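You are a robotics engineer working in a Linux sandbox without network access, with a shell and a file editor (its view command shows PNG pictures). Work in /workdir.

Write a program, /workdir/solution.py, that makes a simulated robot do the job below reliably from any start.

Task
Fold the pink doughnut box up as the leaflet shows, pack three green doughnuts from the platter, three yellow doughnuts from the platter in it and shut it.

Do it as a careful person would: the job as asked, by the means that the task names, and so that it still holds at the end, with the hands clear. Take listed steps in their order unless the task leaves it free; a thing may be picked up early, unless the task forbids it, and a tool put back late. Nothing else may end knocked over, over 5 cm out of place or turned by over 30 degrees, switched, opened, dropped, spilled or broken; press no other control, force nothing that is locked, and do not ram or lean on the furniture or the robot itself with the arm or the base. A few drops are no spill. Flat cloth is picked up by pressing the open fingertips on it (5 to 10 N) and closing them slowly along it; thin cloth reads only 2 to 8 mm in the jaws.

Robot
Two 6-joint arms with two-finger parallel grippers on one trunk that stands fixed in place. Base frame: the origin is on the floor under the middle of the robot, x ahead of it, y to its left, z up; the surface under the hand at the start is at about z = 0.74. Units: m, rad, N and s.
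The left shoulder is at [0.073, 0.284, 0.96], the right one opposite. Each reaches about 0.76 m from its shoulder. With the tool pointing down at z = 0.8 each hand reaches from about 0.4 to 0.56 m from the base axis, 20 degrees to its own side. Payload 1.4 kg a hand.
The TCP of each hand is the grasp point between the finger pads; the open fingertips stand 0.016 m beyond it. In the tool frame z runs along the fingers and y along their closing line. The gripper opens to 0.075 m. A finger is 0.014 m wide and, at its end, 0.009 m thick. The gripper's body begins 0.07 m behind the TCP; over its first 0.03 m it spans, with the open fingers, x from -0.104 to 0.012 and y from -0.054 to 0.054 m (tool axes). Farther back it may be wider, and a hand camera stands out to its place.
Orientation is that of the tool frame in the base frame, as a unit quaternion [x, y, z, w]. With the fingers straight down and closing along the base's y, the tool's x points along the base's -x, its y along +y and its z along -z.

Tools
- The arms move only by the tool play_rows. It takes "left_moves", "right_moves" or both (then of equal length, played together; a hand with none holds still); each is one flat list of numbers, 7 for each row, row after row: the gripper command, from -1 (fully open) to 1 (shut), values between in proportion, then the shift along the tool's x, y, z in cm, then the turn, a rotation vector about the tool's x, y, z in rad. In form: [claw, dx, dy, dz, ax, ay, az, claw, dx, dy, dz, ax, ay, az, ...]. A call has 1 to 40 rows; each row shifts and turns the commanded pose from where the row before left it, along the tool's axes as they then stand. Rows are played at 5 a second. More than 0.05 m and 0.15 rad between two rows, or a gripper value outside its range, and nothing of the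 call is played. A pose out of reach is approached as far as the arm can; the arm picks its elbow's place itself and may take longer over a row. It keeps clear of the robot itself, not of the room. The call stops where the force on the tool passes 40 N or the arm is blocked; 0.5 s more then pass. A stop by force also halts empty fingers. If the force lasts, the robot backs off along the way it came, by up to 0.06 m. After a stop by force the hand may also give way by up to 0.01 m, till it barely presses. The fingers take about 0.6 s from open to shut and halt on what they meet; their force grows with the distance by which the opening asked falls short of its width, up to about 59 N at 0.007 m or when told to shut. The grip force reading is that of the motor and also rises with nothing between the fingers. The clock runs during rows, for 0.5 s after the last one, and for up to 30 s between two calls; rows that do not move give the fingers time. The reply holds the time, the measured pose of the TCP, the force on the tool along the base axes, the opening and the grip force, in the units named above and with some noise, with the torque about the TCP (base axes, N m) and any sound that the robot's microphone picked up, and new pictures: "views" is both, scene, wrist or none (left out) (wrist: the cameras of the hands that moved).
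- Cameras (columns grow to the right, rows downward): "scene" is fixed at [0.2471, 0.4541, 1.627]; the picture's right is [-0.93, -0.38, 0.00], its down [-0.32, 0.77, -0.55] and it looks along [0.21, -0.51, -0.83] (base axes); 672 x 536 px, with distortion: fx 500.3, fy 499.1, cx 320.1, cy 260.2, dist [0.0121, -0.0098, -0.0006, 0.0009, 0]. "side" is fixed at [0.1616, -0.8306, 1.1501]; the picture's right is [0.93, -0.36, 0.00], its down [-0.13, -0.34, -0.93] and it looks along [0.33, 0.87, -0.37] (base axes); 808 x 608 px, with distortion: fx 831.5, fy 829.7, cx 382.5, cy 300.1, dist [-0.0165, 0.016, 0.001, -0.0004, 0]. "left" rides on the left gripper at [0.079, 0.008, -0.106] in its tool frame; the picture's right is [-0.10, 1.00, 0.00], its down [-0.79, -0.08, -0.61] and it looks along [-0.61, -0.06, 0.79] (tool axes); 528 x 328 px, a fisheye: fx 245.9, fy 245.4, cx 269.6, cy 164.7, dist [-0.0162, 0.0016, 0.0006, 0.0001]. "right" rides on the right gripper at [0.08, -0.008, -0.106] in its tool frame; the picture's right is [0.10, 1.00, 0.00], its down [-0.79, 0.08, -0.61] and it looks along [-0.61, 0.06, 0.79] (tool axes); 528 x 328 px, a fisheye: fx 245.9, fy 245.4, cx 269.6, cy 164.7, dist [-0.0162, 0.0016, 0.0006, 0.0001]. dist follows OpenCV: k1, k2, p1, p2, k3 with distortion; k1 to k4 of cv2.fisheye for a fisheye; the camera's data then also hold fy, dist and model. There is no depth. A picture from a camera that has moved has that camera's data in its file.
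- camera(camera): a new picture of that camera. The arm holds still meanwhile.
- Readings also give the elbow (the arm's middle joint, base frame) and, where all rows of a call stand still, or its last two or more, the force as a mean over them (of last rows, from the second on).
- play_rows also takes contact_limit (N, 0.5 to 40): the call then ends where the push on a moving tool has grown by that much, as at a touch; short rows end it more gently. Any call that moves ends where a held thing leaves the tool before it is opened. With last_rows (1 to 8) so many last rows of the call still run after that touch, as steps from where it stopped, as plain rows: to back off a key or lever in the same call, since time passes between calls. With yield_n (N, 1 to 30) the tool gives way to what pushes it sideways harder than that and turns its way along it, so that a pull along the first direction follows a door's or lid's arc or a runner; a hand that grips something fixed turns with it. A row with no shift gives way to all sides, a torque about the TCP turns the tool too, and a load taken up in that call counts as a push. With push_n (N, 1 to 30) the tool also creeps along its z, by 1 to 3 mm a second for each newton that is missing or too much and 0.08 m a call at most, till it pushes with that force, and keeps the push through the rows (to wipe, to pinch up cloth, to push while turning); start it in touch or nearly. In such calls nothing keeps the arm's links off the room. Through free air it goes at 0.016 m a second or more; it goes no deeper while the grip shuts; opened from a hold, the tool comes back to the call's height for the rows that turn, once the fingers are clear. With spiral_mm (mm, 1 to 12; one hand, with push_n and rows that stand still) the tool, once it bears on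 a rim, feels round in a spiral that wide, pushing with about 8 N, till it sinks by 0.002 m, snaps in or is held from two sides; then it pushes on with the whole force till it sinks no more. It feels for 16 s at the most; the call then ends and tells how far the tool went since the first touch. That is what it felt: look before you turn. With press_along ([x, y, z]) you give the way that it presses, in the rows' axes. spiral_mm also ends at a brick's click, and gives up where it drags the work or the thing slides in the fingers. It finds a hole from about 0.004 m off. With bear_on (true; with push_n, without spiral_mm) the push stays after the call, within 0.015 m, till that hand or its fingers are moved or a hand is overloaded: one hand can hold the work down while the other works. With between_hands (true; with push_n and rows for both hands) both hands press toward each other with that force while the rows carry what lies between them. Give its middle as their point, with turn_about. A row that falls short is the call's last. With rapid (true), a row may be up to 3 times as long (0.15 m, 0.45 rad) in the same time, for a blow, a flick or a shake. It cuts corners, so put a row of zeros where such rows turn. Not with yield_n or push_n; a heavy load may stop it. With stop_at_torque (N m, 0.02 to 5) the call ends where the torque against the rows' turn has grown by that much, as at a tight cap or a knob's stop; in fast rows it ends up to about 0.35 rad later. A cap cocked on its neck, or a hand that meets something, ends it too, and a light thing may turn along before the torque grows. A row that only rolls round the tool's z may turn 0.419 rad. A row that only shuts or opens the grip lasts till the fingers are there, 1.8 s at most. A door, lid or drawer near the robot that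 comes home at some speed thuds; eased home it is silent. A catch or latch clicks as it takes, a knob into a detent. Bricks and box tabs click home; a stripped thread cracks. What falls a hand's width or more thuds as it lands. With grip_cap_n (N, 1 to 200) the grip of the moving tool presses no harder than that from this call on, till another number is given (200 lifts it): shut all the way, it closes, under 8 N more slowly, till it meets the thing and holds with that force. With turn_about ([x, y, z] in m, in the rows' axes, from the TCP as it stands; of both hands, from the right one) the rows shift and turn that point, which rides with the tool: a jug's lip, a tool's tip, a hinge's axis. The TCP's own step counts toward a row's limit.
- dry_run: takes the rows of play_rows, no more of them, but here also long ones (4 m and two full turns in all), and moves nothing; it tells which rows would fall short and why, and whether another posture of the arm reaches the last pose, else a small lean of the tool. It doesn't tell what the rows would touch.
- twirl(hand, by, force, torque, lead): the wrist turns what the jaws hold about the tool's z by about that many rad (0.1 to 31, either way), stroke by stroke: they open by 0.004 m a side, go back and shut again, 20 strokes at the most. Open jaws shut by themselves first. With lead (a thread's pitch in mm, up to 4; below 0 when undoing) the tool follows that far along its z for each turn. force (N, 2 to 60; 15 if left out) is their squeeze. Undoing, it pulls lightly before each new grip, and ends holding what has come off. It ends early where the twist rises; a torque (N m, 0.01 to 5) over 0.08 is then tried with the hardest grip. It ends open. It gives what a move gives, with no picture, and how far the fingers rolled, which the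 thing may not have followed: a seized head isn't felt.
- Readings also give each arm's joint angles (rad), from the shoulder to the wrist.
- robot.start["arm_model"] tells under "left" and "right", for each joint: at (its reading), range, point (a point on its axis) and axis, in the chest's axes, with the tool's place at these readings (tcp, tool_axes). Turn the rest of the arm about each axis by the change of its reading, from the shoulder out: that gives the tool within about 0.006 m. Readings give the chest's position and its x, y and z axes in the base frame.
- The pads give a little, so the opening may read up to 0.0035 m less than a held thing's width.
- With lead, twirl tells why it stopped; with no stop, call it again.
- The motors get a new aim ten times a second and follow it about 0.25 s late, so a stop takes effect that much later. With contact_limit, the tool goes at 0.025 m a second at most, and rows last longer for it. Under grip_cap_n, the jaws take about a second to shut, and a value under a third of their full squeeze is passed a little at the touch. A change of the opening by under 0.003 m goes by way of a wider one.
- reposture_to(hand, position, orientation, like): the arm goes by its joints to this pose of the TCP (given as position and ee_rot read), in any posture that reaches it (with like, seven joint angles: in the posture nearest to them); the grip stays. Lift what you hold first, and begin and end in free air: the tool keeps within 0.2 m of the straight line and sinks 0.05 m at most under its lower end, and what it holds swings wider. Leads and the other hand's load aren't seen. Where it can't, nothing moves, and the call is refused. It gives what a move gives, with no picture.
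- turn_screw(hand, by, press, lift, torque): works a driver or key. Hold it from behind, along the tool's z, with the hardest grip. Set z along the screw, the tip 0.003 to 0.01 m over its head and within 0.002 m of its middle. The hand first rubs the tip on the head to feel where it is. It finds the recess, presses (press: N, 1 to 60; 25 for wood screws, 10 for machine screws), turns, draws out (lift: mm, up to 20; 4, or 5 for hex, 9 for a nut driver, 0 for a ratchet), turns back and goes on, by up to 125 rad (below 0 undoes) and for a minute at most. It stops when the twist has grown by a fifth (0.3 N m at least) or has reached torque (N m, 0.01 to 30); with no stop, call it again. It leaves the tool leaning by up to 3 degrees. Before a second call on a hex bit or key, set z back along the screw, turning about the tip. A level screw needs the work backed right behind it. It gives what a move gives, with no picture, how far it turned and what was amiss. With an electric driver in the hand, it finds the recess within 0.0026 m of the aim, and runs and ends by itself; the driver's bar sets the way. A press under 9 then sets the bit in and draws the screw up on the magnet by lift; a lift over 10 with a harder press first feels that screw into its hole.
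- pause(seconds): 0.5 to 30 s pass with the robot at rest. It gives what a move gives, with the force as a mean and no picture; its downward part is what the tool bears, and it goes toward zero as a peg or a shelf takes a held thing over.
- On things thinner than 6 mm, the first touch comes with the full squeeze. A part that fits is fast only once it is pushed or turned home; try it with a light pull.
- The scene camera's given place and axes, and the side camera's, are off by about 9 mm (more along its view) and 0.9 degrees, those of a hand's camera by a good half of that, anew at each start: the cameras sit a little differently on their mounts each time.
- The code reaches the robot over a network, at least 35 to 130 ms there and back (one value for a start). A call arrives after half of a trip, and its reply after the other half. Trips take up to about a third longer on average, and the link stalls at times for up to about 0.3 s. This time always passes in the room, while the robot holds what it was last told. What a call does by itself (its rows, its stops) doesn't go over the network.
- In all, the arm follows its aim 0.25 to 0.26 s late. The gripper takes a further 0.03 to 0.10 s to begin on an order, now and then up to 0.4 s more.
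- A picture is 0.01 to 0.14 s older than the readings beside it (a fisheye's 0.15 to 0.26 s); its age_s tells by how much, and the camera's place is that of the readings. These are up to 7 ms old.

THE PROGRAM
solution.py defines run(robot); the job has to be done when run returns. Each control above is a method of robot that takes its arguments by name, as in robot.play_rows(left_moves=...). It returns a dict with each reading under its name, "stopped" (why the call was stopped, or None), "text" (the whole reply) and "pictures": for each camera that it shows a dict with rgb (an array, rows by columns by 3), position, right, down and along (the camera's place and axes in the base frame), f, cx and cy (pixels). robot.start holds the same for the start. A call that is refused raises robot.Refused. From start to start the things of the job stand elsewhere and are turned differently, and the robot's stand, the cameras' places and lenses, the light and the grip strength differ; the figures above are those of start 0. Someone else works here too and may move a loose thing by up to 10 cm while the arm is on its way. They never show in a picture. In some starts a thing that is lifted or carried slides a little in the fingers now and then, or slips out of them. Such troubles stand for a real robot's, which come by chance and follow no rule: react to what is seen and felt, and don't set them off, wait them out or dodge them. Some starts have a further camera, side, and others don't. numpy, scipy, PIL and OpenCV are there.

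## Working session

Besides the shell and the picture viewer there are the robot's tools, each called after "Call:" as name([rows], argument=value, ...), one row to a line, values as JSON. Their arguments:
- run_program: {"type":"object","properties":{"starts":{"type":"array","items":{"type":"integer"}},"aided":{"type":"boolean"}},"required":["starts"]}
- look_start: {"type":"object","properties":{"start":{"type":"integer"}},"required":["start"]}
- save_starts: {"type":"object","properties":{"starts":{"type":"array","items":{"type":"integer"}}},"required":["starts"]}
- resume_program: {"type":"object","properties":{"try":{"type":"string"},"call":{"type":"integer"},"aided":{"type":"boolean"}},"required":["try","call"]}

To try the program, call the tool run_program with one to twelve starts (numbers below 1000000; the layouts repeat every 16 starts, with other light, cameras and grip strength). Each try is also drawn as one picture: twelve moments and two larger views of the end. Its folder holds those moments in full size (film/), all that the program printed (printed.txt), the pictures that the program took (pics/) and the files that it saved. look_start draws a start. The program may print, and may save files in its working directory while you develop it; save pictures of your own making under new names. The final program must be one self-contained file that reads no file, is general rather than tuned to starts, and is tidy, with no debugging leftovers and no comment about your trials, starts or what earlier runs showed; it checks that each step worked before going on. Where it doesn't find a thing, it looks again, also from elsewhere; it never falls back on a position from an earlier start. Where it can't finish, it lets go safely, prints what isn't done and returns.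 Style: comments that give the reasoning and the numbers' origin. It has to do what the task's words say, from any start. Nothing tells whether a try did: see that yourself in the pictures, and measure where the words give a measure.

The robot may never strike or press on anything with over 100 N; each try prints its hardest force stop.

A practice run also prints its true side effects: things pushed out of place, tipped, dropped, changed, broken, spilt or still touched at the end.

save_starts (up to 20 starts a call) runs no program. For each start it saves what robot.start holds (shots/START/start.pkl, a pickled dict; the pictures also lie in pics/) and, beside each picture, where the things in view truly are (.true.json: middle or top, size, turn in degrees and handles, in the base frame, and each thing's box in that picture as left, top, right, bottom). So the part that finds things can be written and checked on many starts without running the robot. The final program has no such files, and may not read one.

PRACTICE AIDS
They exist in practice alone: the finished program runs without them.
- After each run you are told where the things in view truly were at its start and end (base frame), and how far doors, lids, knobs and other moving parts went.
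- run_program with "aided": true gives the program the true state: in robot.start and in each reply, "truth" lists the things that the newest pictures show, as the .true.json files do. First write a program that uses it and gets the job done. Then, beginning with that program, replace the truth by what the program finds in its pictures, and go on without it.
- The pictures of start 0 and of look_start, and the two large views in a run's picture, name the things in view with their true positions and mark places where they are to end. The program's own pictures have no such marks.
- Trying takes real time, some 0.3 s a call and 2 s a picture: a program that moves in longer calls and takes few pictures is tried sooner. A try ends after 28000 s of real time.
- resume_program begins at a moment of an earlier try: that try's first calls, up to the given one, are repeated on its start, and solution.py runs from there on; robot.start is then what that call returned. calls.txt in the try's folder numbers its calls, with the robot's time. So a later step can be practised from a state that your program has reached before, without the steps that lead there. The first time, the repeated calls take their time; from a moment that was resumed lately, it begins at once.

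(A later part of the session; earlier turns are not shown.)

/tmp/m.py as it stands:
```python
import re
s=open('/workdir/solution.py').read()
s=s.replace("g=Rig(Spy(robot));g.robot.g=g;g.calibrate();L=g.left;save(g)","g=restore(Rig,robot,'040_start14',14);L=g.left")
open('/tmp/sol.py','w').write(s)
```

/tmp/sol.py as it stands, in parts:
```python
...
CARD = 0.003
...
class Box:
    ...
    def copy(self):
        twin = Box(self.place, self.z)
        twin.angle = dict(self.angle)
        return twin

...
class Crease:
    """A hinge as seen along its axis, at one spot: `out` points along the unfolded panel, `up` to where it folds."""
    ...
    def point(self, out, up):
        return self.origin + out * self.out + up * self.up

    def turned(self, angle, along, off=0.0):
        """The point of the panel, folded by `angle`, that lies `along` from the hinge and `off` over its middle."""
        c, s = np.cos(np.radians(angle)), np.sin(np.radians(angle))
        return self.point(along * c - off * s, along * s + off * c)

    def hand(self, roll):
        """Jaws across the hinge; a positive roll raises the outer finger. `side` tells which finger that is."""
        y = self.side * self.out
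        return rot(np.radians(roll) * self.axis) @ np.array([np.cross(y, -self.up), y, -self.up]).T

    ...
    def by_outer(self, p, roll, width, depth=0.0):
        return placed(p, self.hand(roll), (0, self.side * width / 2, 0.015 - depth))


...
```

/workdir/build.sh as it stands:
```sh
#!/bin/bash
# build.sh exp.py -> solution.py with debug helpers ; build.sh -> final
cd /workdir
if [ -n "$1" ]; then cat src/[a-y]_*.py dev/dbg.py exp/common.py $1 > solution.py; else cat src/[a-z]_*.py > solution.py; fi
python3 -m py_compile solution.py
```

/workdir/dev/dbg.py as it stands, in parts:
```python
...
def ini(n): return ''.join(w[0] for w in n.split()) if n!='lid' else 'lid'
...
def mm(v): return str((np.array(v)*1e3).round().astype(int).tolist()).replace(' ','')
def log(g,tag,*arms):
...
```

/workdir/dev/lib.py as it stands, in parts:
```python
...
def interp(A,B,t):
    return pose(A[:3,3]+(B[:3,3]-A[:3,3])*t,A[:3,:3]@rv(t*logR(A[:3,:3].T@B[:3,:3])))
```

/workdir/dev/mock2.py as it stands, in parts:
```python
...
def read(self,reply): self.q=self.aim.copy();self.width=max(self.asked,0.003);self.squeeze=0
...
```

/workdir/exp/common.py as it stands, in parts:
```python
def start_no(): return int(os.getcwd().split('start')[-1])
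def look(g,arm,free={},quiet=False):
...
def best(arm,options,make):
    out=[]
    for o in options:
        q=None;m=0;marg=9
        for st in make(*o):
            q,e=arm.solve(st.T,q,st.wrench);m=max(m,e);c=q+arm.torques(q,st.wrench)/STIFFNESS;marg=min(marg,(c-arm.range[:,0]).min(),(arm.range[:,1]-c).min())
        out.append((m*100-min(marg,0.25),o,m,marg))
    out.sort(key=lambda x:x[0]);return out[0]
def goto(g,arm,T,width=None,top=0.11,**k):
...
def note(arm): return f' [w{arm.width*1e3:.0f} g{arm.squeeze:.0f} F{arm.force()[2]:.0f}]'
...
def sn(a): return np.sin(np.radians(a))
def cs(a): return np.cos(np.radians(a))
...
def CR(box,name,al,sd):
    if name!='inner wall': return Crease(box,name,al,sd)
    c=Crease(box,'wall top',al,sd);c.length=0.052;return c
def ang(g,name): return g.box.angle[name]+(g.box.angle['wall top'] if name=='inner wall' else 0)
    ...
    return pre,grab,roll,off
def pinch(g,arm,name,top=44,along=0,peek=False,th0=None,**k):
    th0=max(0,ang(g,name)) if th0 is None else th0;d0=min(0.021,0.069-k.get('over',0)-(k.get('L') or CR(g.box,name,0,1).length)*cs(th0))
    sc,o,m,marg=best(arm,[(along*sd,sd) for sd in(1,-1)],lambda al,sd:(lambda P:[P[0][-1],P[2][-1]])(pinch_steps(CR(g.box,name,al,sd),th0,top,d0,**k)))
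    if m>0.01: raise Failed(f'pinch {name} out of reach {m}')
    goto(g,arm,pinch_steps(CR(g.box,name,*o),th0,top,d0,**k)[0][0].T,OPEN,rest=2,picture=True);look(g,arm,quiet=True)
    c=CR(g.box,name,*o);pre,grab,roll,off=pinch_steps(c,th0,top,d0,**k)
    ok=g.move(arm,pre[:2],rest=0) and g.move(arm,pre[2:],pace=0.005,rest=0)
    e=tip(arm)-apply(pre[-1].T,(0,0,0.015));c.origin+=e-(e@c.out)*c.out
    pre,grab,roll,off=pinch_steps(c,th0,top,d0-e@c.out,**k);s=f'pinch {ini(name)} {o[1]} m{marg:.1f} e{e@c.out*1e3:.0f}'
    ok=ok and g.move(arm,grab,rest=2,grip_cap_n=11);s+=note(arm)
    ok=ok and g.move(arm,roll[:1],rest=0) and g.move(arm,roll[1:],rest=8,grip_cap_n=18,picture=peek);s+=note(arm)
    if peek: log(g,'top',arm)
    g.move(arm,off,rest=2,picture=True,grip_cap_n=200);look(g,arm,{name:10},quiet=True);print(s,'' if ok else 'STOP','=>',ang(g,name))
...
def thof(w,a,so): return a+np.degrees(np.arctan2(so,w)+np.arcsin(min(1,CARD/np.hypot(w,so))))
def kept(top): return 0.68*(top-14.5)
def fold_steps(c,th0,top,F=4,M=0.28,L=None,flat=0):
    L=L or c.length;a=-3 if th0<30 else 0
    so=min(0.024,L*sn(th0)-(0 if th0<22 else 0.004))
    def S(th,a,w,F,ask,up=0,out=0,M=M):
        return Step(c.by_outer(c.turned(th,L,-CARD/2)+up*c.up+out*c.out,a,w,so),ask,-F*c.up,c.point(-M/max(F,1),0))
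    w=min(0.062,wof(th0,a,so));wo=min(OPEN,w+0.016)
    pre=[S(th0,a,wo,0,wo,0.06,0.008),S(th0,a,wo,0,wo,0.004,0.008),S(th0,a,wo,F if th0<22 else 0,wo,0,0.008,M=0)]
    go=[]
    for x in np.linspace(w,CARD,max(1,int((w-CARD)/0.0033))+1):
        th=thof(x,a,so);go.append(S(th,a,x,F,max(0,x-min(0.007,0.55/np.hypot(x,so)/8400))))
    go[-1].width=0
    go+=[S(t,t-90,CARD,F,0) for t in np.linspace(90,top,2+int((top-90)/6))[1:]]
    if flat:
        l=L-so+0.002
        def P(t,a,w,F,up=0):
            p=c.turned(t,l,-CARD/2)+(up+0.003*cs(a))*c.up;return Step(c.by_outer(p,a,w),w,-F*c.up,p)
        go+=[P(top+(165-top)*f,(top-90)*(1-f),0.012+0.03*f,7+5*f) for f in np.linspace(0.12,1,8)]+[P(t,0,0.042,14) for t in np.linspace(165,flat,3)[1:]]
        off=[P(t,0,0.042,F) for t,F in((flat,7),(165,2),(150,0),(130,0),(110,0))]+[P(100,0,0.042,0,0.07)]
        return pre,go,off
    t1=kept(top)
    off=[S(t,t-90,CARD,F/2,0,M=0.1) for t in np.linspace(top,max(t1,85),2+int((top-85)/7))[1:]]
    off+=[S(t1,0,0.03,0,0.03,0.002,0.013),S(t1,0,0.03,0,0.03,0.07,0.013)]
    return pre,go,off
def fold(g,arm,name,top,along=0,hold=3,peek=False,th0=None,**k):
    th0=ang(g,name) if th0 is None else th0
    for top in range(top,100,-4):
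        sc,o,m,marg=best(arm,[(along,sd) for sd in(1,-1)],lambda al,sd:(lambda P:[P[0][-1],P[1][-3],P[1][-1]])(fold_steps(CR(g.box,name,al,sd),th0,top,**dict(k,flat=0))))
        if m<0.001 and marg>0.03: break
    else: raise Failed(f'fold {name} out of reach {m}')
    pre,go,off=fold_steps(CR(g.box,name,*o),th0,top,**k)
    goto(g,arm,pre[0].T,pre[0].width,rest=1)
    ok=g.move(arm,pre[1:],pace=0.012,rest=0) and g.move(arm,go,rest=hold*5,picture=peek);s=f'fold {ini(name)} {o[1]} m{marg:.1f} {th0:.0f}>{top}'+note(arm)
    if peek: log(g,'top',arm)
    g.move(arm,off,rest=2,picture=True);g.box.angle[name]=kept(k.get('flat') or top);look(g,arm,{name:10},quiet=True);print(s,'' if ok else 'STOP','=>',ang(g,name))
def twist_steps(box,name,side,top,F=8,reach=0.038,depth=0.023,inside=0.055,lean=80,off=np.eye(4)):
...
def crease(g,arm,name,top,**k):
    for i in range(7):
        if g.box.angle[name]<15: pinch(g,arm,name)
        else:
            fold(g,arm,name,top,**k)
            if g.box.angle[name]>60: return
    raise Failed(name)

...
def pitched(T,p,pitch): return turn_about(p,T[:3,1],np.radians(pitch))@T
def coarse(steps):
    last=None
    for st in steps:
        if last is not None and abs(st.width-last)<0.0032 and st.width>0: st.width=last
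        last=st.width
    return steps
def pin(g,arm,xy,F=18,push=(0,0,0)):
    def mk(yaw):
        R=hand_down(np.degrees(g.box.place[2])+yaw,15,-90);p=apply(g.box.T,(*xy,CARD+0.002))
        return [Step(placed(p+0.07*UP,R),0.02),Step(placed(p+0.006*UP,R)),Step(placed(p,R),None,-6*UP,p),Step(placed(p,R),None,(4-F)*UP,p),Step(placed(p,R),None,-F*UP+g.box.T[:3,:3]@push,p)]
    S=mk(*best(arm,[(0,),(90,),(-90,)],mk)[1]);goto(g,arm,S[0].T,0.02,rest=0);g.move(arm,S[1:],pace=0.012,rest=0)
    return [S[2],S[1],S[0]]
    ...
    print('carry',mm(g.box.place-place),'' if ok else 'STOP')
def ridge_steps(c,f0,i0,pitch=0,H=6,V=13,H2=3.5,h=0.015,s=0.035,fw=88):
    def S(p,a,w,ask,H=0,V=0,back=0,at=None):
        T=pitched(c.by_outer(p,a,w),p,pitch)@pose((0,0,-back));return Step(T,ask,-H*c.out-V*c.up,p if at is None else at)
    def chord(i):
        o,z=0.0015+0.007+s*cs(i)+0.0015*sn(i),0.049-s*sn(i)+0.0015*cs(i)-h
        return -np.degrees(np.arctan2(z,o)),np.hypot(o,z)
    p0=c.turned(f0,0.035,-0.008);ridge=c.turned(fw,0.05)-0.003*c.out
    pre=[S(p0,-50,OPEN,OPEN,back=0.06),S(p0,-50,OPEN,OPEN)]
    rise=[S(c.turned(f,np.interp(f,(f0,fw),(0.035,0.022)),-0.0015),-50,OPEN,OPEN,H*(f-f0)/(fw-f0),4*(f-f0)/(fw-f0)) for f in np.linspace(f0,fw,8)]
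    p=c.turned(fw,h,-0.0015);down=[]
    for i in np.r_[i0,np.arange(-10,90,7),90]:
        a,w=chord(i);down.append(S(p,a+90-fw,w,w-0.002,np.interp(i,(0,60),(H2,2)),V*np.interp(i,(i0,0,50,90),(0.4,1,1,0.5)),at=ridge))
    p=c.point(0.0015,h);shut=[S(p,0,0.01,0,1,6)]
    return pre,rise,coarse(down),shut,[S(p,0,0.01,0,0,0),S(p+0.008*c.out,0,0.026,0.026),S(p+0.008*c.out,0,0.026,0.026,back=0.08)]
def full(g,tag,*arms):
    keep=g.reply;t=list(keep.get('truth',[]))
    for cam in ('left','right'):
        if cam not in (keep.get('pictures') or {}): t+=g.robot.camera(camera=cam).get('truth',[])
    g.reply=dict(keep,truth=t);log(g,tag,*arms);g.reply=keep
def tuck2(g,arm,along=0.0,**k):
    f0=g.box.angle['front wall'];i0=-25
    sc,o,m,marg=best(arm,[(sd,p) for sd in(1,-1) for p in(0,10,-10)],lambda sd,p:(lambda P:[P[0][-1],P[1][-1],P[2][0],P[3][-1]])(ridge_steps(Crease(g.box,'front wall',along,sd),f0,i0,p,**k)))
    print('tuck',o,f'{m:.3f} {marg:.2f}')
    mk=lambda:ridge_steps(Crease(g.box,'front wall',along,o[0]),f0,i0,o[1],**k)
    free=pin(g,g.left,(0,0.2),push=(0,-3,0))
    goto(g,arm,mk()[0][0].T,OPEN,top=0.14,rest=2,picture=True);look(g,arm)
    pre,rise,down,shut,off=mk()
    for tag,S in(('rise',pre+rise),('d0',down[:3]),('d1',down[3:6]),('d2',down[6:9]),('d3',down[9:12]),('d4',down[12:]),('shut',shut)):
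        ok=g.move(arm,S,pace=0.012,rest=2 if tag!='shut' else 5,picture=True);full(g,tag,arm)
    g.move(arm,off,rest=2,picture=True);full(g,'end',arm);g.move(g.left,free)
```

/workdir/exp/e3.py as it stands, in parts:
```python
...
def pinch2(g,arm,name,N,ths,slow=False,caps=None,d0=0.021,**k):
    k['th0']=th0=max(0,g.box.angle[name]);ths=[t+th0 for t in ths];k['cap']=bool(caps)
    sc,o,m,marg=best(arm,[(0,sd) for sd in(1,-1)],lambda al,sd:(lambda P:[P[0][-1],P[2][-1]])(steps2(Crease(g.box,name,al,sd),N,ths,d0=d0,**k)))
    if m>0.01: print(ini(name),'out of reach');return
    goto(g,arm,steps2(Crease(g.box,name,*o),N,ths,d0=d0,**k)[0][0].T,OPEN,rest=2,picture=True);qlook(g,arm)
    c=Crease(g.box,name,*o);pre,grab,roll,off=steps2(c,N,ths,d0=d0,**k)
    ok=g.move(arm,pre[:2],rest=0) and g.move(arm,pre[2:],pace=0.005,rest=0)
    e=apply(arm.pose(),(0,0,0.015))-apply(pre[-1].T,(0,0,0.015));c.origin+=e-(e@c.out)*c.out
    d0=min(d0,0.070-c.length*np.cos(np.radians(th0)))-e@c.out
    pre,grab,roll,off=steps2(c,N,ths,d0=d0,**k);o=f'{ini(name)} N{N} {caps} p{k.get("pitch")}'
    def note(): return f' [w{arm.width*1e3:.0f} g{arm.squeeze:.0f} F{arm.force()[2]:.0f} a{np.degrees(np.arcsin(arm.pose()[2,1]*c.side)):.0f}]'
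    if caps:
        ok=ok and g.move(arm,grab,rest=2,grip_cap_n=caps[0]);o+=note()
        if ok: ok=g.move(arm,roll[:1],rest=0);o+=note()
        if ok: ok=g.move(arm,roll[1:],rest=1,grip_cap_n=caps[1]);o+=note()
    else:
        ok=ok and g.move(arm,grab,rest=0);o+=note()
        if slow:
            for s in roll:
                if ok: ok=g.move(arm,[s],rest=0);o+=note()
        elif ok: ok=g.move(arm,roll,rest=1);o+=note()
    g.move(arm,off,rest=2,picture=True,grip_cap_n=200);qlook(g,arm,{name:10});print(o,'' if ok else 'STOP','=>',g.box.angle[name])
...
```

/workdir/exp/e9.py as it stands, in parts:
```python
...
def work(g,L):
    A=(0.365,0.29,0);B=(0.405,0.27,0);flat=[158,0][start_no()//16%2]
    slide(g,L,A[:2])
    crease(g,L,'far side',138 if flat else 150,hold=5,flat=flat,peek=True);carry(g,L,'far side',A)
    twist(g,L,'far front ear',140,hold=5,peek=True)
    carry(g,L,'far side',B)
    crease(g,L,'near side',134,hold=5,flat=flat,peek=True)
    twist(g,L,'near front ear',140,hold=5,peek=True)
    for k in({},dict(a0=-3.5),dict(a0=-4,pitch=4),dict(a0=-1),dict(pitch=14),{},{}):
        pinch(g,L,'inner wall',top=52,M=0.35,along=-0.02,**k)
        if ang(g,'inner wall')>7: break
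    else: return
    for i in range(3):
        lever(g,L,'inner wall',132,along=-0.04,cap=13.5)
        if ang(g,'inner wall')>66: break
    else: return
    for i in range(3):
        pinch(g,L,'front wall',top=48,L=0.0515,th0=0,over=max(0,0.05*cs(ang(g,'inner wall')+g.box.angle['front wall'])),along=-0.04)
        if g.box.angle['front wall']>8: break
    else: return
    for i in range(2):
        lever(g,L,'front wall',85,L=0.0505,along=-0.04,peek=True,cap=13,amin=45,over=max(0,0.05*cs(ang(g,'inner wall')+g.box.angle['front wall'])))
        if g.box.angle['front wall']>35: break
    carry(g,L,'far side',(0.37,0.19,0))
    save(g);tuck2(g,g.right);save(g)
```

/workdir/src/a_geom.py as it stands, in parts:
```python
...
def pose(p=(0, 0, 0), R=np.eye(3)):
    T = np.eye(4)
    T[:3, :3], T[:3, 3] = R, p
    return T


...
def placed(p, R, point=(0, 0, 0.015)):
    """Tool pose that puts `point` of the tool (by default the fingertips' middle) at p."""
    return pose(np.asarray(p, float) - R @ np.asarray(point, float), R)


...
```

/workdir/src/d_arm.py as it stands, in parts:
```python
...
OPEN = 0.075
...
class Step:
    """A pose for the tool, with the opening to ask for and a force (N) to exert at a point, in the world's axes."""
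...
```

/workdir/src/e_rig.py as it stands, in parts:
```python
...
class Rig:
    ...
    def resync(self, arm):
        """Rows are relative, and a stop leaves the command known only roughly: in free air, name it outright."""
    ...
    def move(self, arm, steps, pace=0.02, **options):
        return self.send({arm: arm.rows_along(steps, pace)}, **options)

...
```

```bash
cd /workdir
python3 - <<'E'
p='exp/common.py';s=open(p).read()
def cut(s,a,b): return s[:s.index(a)]+(s[s.index(b):] if b else '')
s=cut(s,'def ridge_steps','def full(');s=cut(s,'def tuck2',None);s=cut(s,'    if flat:\n','    t1=kept(top)\n')
s=s.replace(",L=None,flat=0):",",L=None):").replace("**dict(k,flat=0)","**k").replace("kept(k.get('flat') or top)","kept(top)").replace("return 0.68*(top-14.5)","return 0.645*(top-14.5)")
s+='''def tuck_steps(c,f0,pitch=0,H=8,V=11):
    def S(p,a,w,ask,H=0,V=0,at=0,back=0):
        T=pitched(c.by_outer(p,a,w),p,pitch)@pose((0,0,-back));return Step(T,ask,-H*c.out-V*c.up,p-at*c.out)
    p0=c.turned(f0,0.043,-0.008);p1=c.point(0.0015,0.035)
    pre=[S(p0,-45,OPEN,OPEN,back=0.06),S(p0,-45,OPEN,OPEN)]
    rise=[S(c.turned(f,np.interp(f,(f0,90),(0.043,0.035)),-0.0015),-45,OPEN,OPEN,H*(f-f0)/(90-f0),2.5*(f-f0)/(90-f0)) for f in np.linspace(f0,90,8)]
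    rise+=[S(p1,-45,0.046,0.046,H,2.5)]
    over=[S(p1,a,0.046,0.046,np.interp(a,(-35,-5),(H,2)),np.interp(a,(-35,-10),(2.5,V)),np.interp(a,(-35,-20),(0,0.042))) for a in np.linspace(-45,0,10)[1:]]
    down=[]
    for i in np.linspace(25,80,9):
        w=0.0085+0.038*cs(i)+0.0015*sn(i);down.append(S(c.point(0.0015,0.049-0.038*sn(i)+0.0015*cs(i)),0,w,w-0.002,1,2+(V-2)*cs(i)/cs(25),w))
    p2=c.point(0.0015,0.014);down+=[S(p2,0,0.01,0,0,4,0.01)]
    return pre,rise,over,coarse(down),[S(p2,0,0.01,0,0,0),S(p2+0.008*c.out,0,0.026,0.06),S(p2+0.008*c.out,0,0.026,0.06,back=0.08)]
def tuck(g,arm,along=0.0,**k):
    f0=g.box.angle['front wall']
    sc,o,m,marg=best(arm,[(sd,p) for sd in(1,-1) for p in(0,10,-10)],lambda sd,p:(lambda P:[P[0][-1],P[1][-1],P[2][-1],P[3][-1]])(tuck_steps(Crease(g.box,'front wall',along,sd),f0,p,**k)))
    print('tuck',o,f'{m:.3f} {marg:.2f}')
    mk=lambda:tuck_steps(Crease(g.box,'front wall',along,o[0]),f0,o[1],**k)
    free=pin(g,g.left,(0,0.2),push=(0,-3,0))
    goto(g,arm,mk()[0][0].T,OPEN,top=0.14,rest=2,picture=True);look(g,arm)
    pre,rise,over,down,off=mk()
    for tag,S in(('rise',pre+rise),('over',over[:5]),('over',over[5:]),('down',down[:4]),('down',down[4:-1]),('shut',down[-1:])):
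        ok=g.move(arm,S,pace=0.012,rest=1 if tag!='shut' else 5,picture=True);full(g,tag,arm)
    g.move(arm,off,rest=2,picture=True);full(g,'end',arm);g.move(g.left,free)
def iron_steps(c,th0,top,roll=32,V=9,s=0.015,H=0.25):
    R=c.hand(roll);flank=(0,-c.side*(0.009+0.4*s),0.016-s);corner=(0,-c.side*0.009,0.016)
    def S(t,V=0,up=0,out=0):
        if t<144: p=c.turned(t,c.length,-CARD/2);at=flank
        else: p=c.turned(t,c.length-s*1.08,-CARD/2);at=corner
        return Step(placed(p+up*c.up+out*c.out,R,at),0,-V*c.up-V*H*sn(t)*c.out,p)
    pre=[S(th0,up=0.04),S(th0,up=0.004)]
    go=[S(t,V*np.interp(t,(th0,th0+10,135,155),(0.3,0.9,0.9,1.15))) for t in np.linspace(th0,top,16)]
    off=[S(t,V*f) for t,f in((top-15,0.5),(140,0.3),(120,0.1),(105,0))]+[S(100,up=0.04)]
    return pre,go,off
def iron(g,arm,name,top=170,hold=3,**k):
    th0=g.box.angle[name]
    sc,o,m,marg=best(arm,[(0,sd) for sd in(1,-1)],lambda al,sd:iron_steps(Crease(g.box,name,al,sd),th0,top,**k)[1][::5])
    pre,go,off=iron_steps(Crease(g.box,name,*o),th0,top,**k);goto(g,arm,pre[0].T,0,rest=0)
    ok=g.move(arm,pre[1:]+go[:7],pace=0.012,rest=1,picture=True);log(g,f'iron m{marg:.2f}',arm)
    ok=g.move(arm,go[7:],pace=0.012,rest=5*hold,picture=True);log(g,f'iron',arm)
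    g.move(arm,off,rest=2,picture=True);g.box.angle[name]=kept(top);p0=g.box.place.copy();look(g,arm,{name:10},quiet=True);print('iron',ok,'=>',g.box.angle[name],mm(g.box.place-p0))
'''
open(p,'w').write(s)
p='exp/e9.py';s=open(p).read()
s=s.replace(";flat=[158,0][start_no()//16%2]",";V=[9,11][start_no()//16%2]")
s=s.replace("crease(g,L,'far side',138 if flat else 150,hold=5,flat=flat,peek=True);","crease(g,L,'far side',130,hold=1);iron(g,L,'far side',V=V);")
s=s.replace("crease(g,L,'near side',134,hold=5,flat=flat,peek=True)","crease(g,L,'near side',130,hold=1);iron(g,L,'near side',V=V)")
s=s.replace("140,hold=5,peek=True","140,hold=3").replace("tuck2","tuck")
s=s.replace("for k in({},dict(a0=-3.5),dict(a0=-4,pitch=4),dict(a0=-1),dict(pitch=14),{},{}):\n        pinch(g,L,'inner wall',top=52,M=0.35,along=-0.02,**k)","for k in[dict(N=21,caps=(13,20))]*3+[{}]*4:\n        pinch(g,L,'inner wall',top=52,M=0.35,along=-0.02,**k)")
open(p,'w').write(s)
p='exp/common.py';s=open(p).read()
s=s.replace("def pinch(g,arm,name,top=44,along=0,peek=False,th0=None,**k):","def pinch(g,arm,name,top=44,along=0,peek=False,th0=None,caps=(11,18),**k):").replace("grip_cap_n=11)","grip_cap_n=caps[0])").replace("grip_cap_n=18,","grip_cap_n=caps[1],")
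s=s.replace("if g.box.angle[name]>60: return","if g.box.angle[name]>50: return")
open(p,'w').write(s)
E
./build.sh exp/e9.py && python3 dev/mock2.py 14 2>&1 | tail -20
```

```text
pinch fs -1 m0.6 e-0 [w3 g0 F18] [w3 g0 F11]  => 18
fold fs -1 m0.5 18>130 [w3 g0 F2]  => 74.4975
iron True => 100.2975 [0,0,0]
carry [0,0,0] 
twist ffe 1 l79 m0.2 e[0,0,0] [w3 g0 F9]  => 80.9475 moved [0,0,0]
carry [0,0,0] 
pinch ns 1 m0.4 e0 [w3 g0 F20] [w3 g0 F16]  => 18
fold ns 1 m0.2 18>130 [w3 g0 F5]  => 74.4975
iron True => 100.2975 [0,0,0]
twist nfe 1 l83 m0.7 e[0,0,0] [w3 g0 F6]  => 80.9475 moved [0,0,0]
pinch iw -1 m0.6 e-0 [w3 g0 F22] [w3 g0 F15]  => 18.0
pinch fw -1 m0.7 e0 [w3 g0 F17] [w3 g0 F12]  => 18
carry [0,0,0] 
saved 86 
tuck (-1, -10) 0.000 0.26
saved 97 
```

Call:
run_program(starts=[14,28], aided=true)

```text
start 14: the program ran to its end; ended at 107 s after 31 calls; force stops 0; side effects: none; picture: runs/051_start14/film.png
truly, at the start (base frame, m): pink doughnut box middle [0.449, 0.243, 0.741], turned -5.0 degrees; green doughnut middle [0.445, -0.131, 0.755], turned -69.0 degrees; pink doughnut box inside top [0.449, 0.245, 0.743], turned -5.0 degrees; green doughnut middle [0.385, -0.039, 0.755], turned 78.0 degrees; green doughnut middle [0.537, -0.07, 0.755], turned 2.0 degrees; yellow doughnut middle [0.522, -0.147, 0.755], turned 73.0 degrees; yellow doughnut middle [0.369, -0.115, 0.755], turned 149.0 degrees; yellow doughnut middle [0.461, -0.055, 0.755], turned -140.0 degrees; pink doughnut box left front ear middle [0.307, 0.148, 0.741], turned to -0.0 degrees (shut 90.0, open 0.0); pink doughnut box left side middle [0.316, 0.255, 0.741], turned to 0.0 degrees (shut 90.0, open 0.0); pink doughnut box front wall middle [0.44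, 0.138, 0.741], turned to -0.0 degrees (shut 90.0, open 0.0); pink doughnut box wall top middle [0.437, 0.11, 0.741], turned to -0.0 degrees (shut 90.0, open 0.0); pink doughnut box inner wall middle [0.435, 0.083, 0.741], turned to -0.0 degrees (shut 90.0, open 0.0); platter middle [0.453, -0.093, 0.746], turned -102.0 degrees; pink doughnut box left back ear middle [0.326, 0.361, 0.741], turned to 0.0 degrees (shut 90.0, open 0.0); pink doughnut box back wall middle [0.459, 0.349, 0.741], turned to -0.0 degrees (shut 90.0, open 0.0)
truly, at the end (base frame, m): pink doughnut box middle [0.277, 0.317, 0.741], turned -17.0 degrees; green doughnut middle [0.445, -0.131, 0.755], turned -69.0 degrees; pink doughnut box inside top [0.278, 0.318, 0.743], turned -17.0 degrees; green doughnut middle [0.385, -0.039, 0.755], turned 78.0 degrees; green doughnut middle [0.537, -0.07, 0.755], turned 2.0 degrees; yellow doughnut middle [0.522, -0.147, 0.755], turned 73.0 degrees; yellow doughnut middle [0.369, -0.115, 0.755], turned 149.0 degrees; yellow doughnut middle [0.461, -0.055, 0.755], turned -140.0 degrees; pink doughnut box right side middle [0.398, 0.28, 0.759], turned to 45.0 degrees (shut 90.0, open 0.0); pink doughnut box right back ear middle [0.429, 0.381, 0.759], turned to 0.2 degrees (shut 90.0, open 0.0); pink doughnut box right front ear middle [0.367, 0.177, 0.759], turned to -0.0 degrees (shut 90.0, open 0.0); pink doughnut box right lid wing middle [0.457, 0.482, 0.742], turned to 0.1 degrees (shut 90.0, open 0.0); pink doughnut box back wall middle [0.308, 0.418, 0.741], turned to -0.0 degrees (shut 90.0, open 0.0); box leaflet middle [0.751, 0.181, 0.873], turned -78.0 degrees; pink doughnut box front wall middle [0.246, 0.215, 0.742], turned to 0.0 degrees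 (shut 90.0, open 0.0); pink doughnut box wall top middle [0.238, 0.188, 0.742], turned to 0.0 degrees (shut 90.0, open 0.0)
truly, parts that move: pink doughnut box left front ear turns from 90 (shut) to 0 (open) degrees: -0 at the start, -0 to -0 on the way, -0 at the end; pink doughnut box left side turns from 90 (shut) to 0 (open) degrees: 0 at the start, 0 to 0.1 on the way, 0.1 at the end; pink doughnut box front wall turns from 90 (shut) to 0 (open) degrees: -0 at the start, -0 to 0.3 on the way, 0 at the end; pink doughnut box wall top turns from 90 (shut) to 0 (open) degrees: -0 at the start, -0 to -0 on the way, 0 at the end; pink doughnut box inner wall turns from 90 (shut) to 0 (open) degrees: -0 at the start, -0 to -0 on the way, 0 at the end; pink doughnut box left back ear turns from 90 (shut) to 0 (open) degrees: 0 at the start, 0 to 0.2 on the way, 0.2 at the end; pink doughnut box back wall turns from 90 (shut) to 0 (open) degrees: -0 at the start, -0 to 0.1 on the way, -0 at the end; pink doughnut box left lid wing turns from 90 (shut) to 0 (open) degrees: 0 at the start, 0 to 0 on the way, 0 at the end
saved 14 
  look 1.03 [21,-10] -6 
pinch fs -1 m0.6 e-2 [w71 g8 F18] [w30 g0 F8]  => 17.7
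fold fs -1 m0.6 18>130 [w2 g13 F5]  => 68.6
29 iron m0.54 l[73,-7,9] e[-42,-7,-35] r[-2,9,0] F[1,1,0] R2 w0.0 g37 box[-105,14,2]y-4t0 fs=31
30 iron l[62,-6,6] e[-23,-6,-9] r[-1,5,-1] F[-6,-3,19] R24 w0.0 g37 box[-119,19,2]y-6t0 fs=25
  look 0.00 [0,0] 0 fs=45+-10(45.0)
FAILED box ran away

start 28: the program ran to its end; ended at 110 s after 38 calls; force stops 0; side effects: none; picture: runs/051_start28/film.png
truly, at the start (base frame, m): pink doughnut box middle [0.399, 0.234, 0.741], turned -7.0 degrees; green doughnut middle [0.421, -0.054, 0.755], turned 114.0 degrees; pink doughnut box inside top [0.399, 0.236, 0.743], turned -7.0 degrees; green doughnut middle [0.448, -0.207, 0.755], turned -170.0 degrees; green doughnut middle [0.511, -0.117, 0.755], turned 43.0 degrees; yellow doughnut middle [0.525, -0.193, 0.755], turned -99.0 degrees; yellow doughnut middle [0.435, -0.13, 0.755], turned -28.0 degrees; yellow doughnut middle [0.498, -0.04, 0.755], turned -175.0 degrees; purple t-shirt middle [0.375, -0.473, 0.77]; pink doughnut box left front ear middle [0.254, 0.143, 0.741], turned to -0.0 degrees (shut 90.0, open 0.0); washing basket middle [0.37, -0.465, 0.762], turned -90.0 degrees; pink doughnut box front wall middle [0.386, 0.129, 0.741], turned to -0.0 degrees (shut 90.0, open 0.0); pink doughnut box wall top middle [0.383, 0.101, 0.741], turned to -0.0 degrees (shut 90.0, open 0.0); pink doughnut box inner wall middle [0.38, 0.074, 0.741], turned to -0.0 degrees (shut 90.0, open 0.0); pink doughnut box left side middle [0.266, 0.25, 0.741], turned to 0.0 degrees (shut 90.0, open 0.0); pink doughnut box right front ear middle [0.519, 0.112, 0.741], turned to -0.0 degrees (shut 90.0, open 0.0)
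truly, at the end (base frame, m): pink doughnut box middle [0.27, 0.272, 0.742], turned -9.0 degrees; green doughnut middle [0.421, -0.054, 0.755], turned 114.0 degrees; pink doughnut box inside top [0.27, 0.274, 0.743], turned -9.0 degrees; green doughnut middle [0.448, -0.207, 0.755], turned -170.0 degrees; green doughnut middle [0.511, -0.117, 0.755], turned 43.0 degrees; yellow doughnut middle [0.525, -0.193, 0.755], turned -99.0 degrees; yellow doughnut middle [0.435, -0.13, 0.755], turned -28.0 degrees; yellow doughnut middle [0.498, -0.04, 0.755], turned -175.0 degrees; pink doughnut box right side middle [0.395, 0.252, 0.759], turned to 43.7 degrees (shut 90.0, open 0.0); pink doughnut box right back ear middle [0.412, 0.356, 0.758], turned to 0.1 degrees (shut 90.0, open 0.0); pink doughnut box right front ear middle [0.378, 0.146, 0.758], turned to -0.0 degrees (shut 90.0, open 0.0); box leaflet middle [0.703, 0.193, 0.873], turned -87.0 degrees; pink doughnut box right lid wing middle [0.426, 0.46, 0.742], turned to 0.1 degrees (shut 90.0, open 0.0); purple t-shirt middle [0.375, -0.473, 0.77]; pink doughnut box back wall middle [0.287, 0.377, 0.742], turned to -0.0 degrees (shut 90.0, open 0.0); pink doughnut box front wall middle [0.253, 0.167, 0.742], turned to 0.0 degrees (shut 90.0, open 0.0)
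truly, parts that move: pink doughnut box left front ear turns from 90 (shut) to 0 (open) degrees: -0 at the start, -0 to -0 on the way, 0 at the end; pink doughnut box front wall turns from 90 (shut) to 0 (open) degrees: -0 at the start, -0 to 0.2 on the way, 0 at the end; pink doughnut box wall top turns from 90 (shut) to 0 (open) degrees: -0 at the start, -0 to -0 on the way, -0 at the end; pink doughnut box inner wall turns from 90 (shut) to 0 (open) degrees: -0 at the start, -0 to -0 on the way, -0 at the end; pink doughnut box left side turns from 90 (shut) to 0 (open) degrees: 0 at the start, 0 to 0.1 on the way, 0.1 at the end; pink doughnut box right front ear turns from 90 (shut) to 0 (open) degrees: -0 at the start, -0 to -0 on the way, -0 at the end; pink doughnut box left back ear turns from 90 (shut) to 0 (open) degrees: 0 at the start, 0 to 0.2 on the way, 0.2 at the end; pink doughnut box back wall turns from 90 (shut) to 0 (open) degrees: -0 at the start, -0.1 to 0.1 on the way, -0 at the end
saved 14 
  look 0.99 [21,-28] -1 
pinch fs -1 m0.6 e-3 [w71 g8 F19] [w21 g0 F9]  => 12.5
pinch fs -1 m0.6 e-3 [w70 g7 F18] [w40 g13 F9]  => 17.7
fold fs -1 m0.6 18>130 [w6 g6 F5]  => 63.1
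36 iron m0.59 l[68,-3,6] e[-49,-3,-39] r[0,11,-1] F[2,-1,-1] R4 w0.0 g42 box[-99,-4,1]y-3t0 fs=27
37 iron l[60,-4,5] e[-25,-4,-10] r[-1,5,-1] F[-6,2,19] R24 w0.0 g42 box[-109,-3,1]y-2t0
  look 0.00 [0,0] 0 fs=44+-10(43.7)
FAILED box ran away
```

```bash
cd /workdir && python3 - <<'E'
p='exp/common.py';s=open(p).read()
def cut(s,a,b): return s[:s.index(a)]+(s[s.index(b):] if b else '')
s=cut(s,'def iron_steps',None)
s=s.replace("def fold(g,arm,name,top,along=0,hold=3,peek=False,th0=None,**k):",'''def further_steps(c,th0,top,end,V=14,H=0.2):
    so=min(0.013,c.length*sn(th0))
    def S(t,V):
        a=np.interp(t,(top,end),(top-90,min(top-90,38)));f=t-90-a;p=c.turned(t,c.length-so,-CARD/2)
        return Step(c.by_outer(p,a,CARD*cs(f)+so*sn(f)),0,-V*c.up-H*V*sn(t)/sn(top)*c.out,p)
    return [S(top,V-2)],[S(t,V) for t in np.linspace(top,end,8)],[S(t,V*f) for t,f in zip(np.linspace(end,top,6),(0.8,0.7,0.6,0.5,0.4,0.3))]
def fold(g,arm,name,top,along=0,hold=3,peek=False,th0=None,end=0,V=14,cap=10,**k):''')
s=s.replace("so=min(0.024,L*sn(th0)-(0 if th0<22 else 0.004))","so=min(deep,L*sn(th0)-(0 if th0<22 else 0.004))").replace("M=0.28,L=None):","M=0.28,L=None,deep=0.024,end=0):").replace("t1=kept(top)\n    off=[S(t,t-90,CARD,F/2","t1=kept(end or top)\n    off=[S(t,t-90,CARD,F/2")
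s=s.replace('''    th0=ang(g,name) if th0 is None else th0
    for top in range(top,100,-4):''','''    th0=ang(g,name) if th0 is None else th0
    if end: k.update(deep=0.013,end=end)
    for top in range(top,100,-4):''')
s=s.replace('''    ok=g.move(arm,pre[1:],pace=0.012,rest=0) and g.move(arm,go,rest=hold*5,picture=peek);s=f'fold {ini(name)} {o[1]} m{marg:.1f} {th0:.0f}>{top}'+note(arm)
''','''    load,more,back=further_steps(CR(g.box,name,*o),th0,top,end or 160,V)
    ok=g.move(arm,pre[1:],pace=0.012,rest=0) and g.move(arm,go+(load if end else []),rest=1 if end else hold*5,picture=peek);s=f'fold {ini(name)} {o[1]} m{marg:.1f} {th0:.0f}>{top}'+note(arm)
    if end and ok:
        if peek: log(g,'load',arm)
        ok=g.move(arm,more,rest=hold*5,picture=peek,grip_cap_n=cap);off=back+off
''')
s=s.replace("g.move(arm,off,rest=2,picture=True);g.box.angle[name]=kept(top);look(g,arm,{name:10},quiet=True);print(s,'' if ok else 'STOP','=>',ang(g,name))","g.move(arm,off[:-2],rest=0);g.move(arm,off[-2:],rest=2,picture=True,grip_cap_n=200);g.box.angle[name]=kept(end or top);look(g,arm,{name:10},quiet=True);print(s,'' if ok else 'STOP','=>',ang(g,name))")
open(p,'w').write(s)
p='exp/e9.py';s=open(p).read()
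s=s.replace("V=[9,11][start_no()//16%2]","k=[dict(V=14,cap=10),dict(V=16,cap=8)][start_no()//16%2]")
s=s.replace("130,hold=1);iron(g,L,'far side',V=V);","142,end=165,peek=True,**k);").replace("130,hold=1);iron(g,L,'near side',V=V)","134,end=165,peek=True,**k)")
open(p,'w').write(s)
E
./build.sh exp/e9.py && python3 dev/mock2.py 14 2>&1 | tail -12
```

```text
carry [0,0,0] 
twist ffe 1 l79 m0.2 e[0,0,0] [w3 g0 F9]  => 80.9475 moved [0,0,0]
carry [0,0,0] 
pinch ns 1 m0.4 e0 [w3 g0 F20] [w3 g0 F16]  => 18
fold ns 1 m0.1 18>134 [w3 g0 F13]  => 97.0725
twist nfe 1 l83 m0.7 e[0,0,0] [w3 g0 F6]  => 80.9475 moved [0,0,0]
pinch iw -1 m0.6 e-0 [w3 g0 F22] [w3 g0 F15]  => 18.0
pinch fw -1 m0.7 e0 [w3 g0 F17] [w3 g0 F12]  => 18
carry [0,0,0] 
saved 82 
tuck (-1, -10) 0.000 0.26
saved 93 
```

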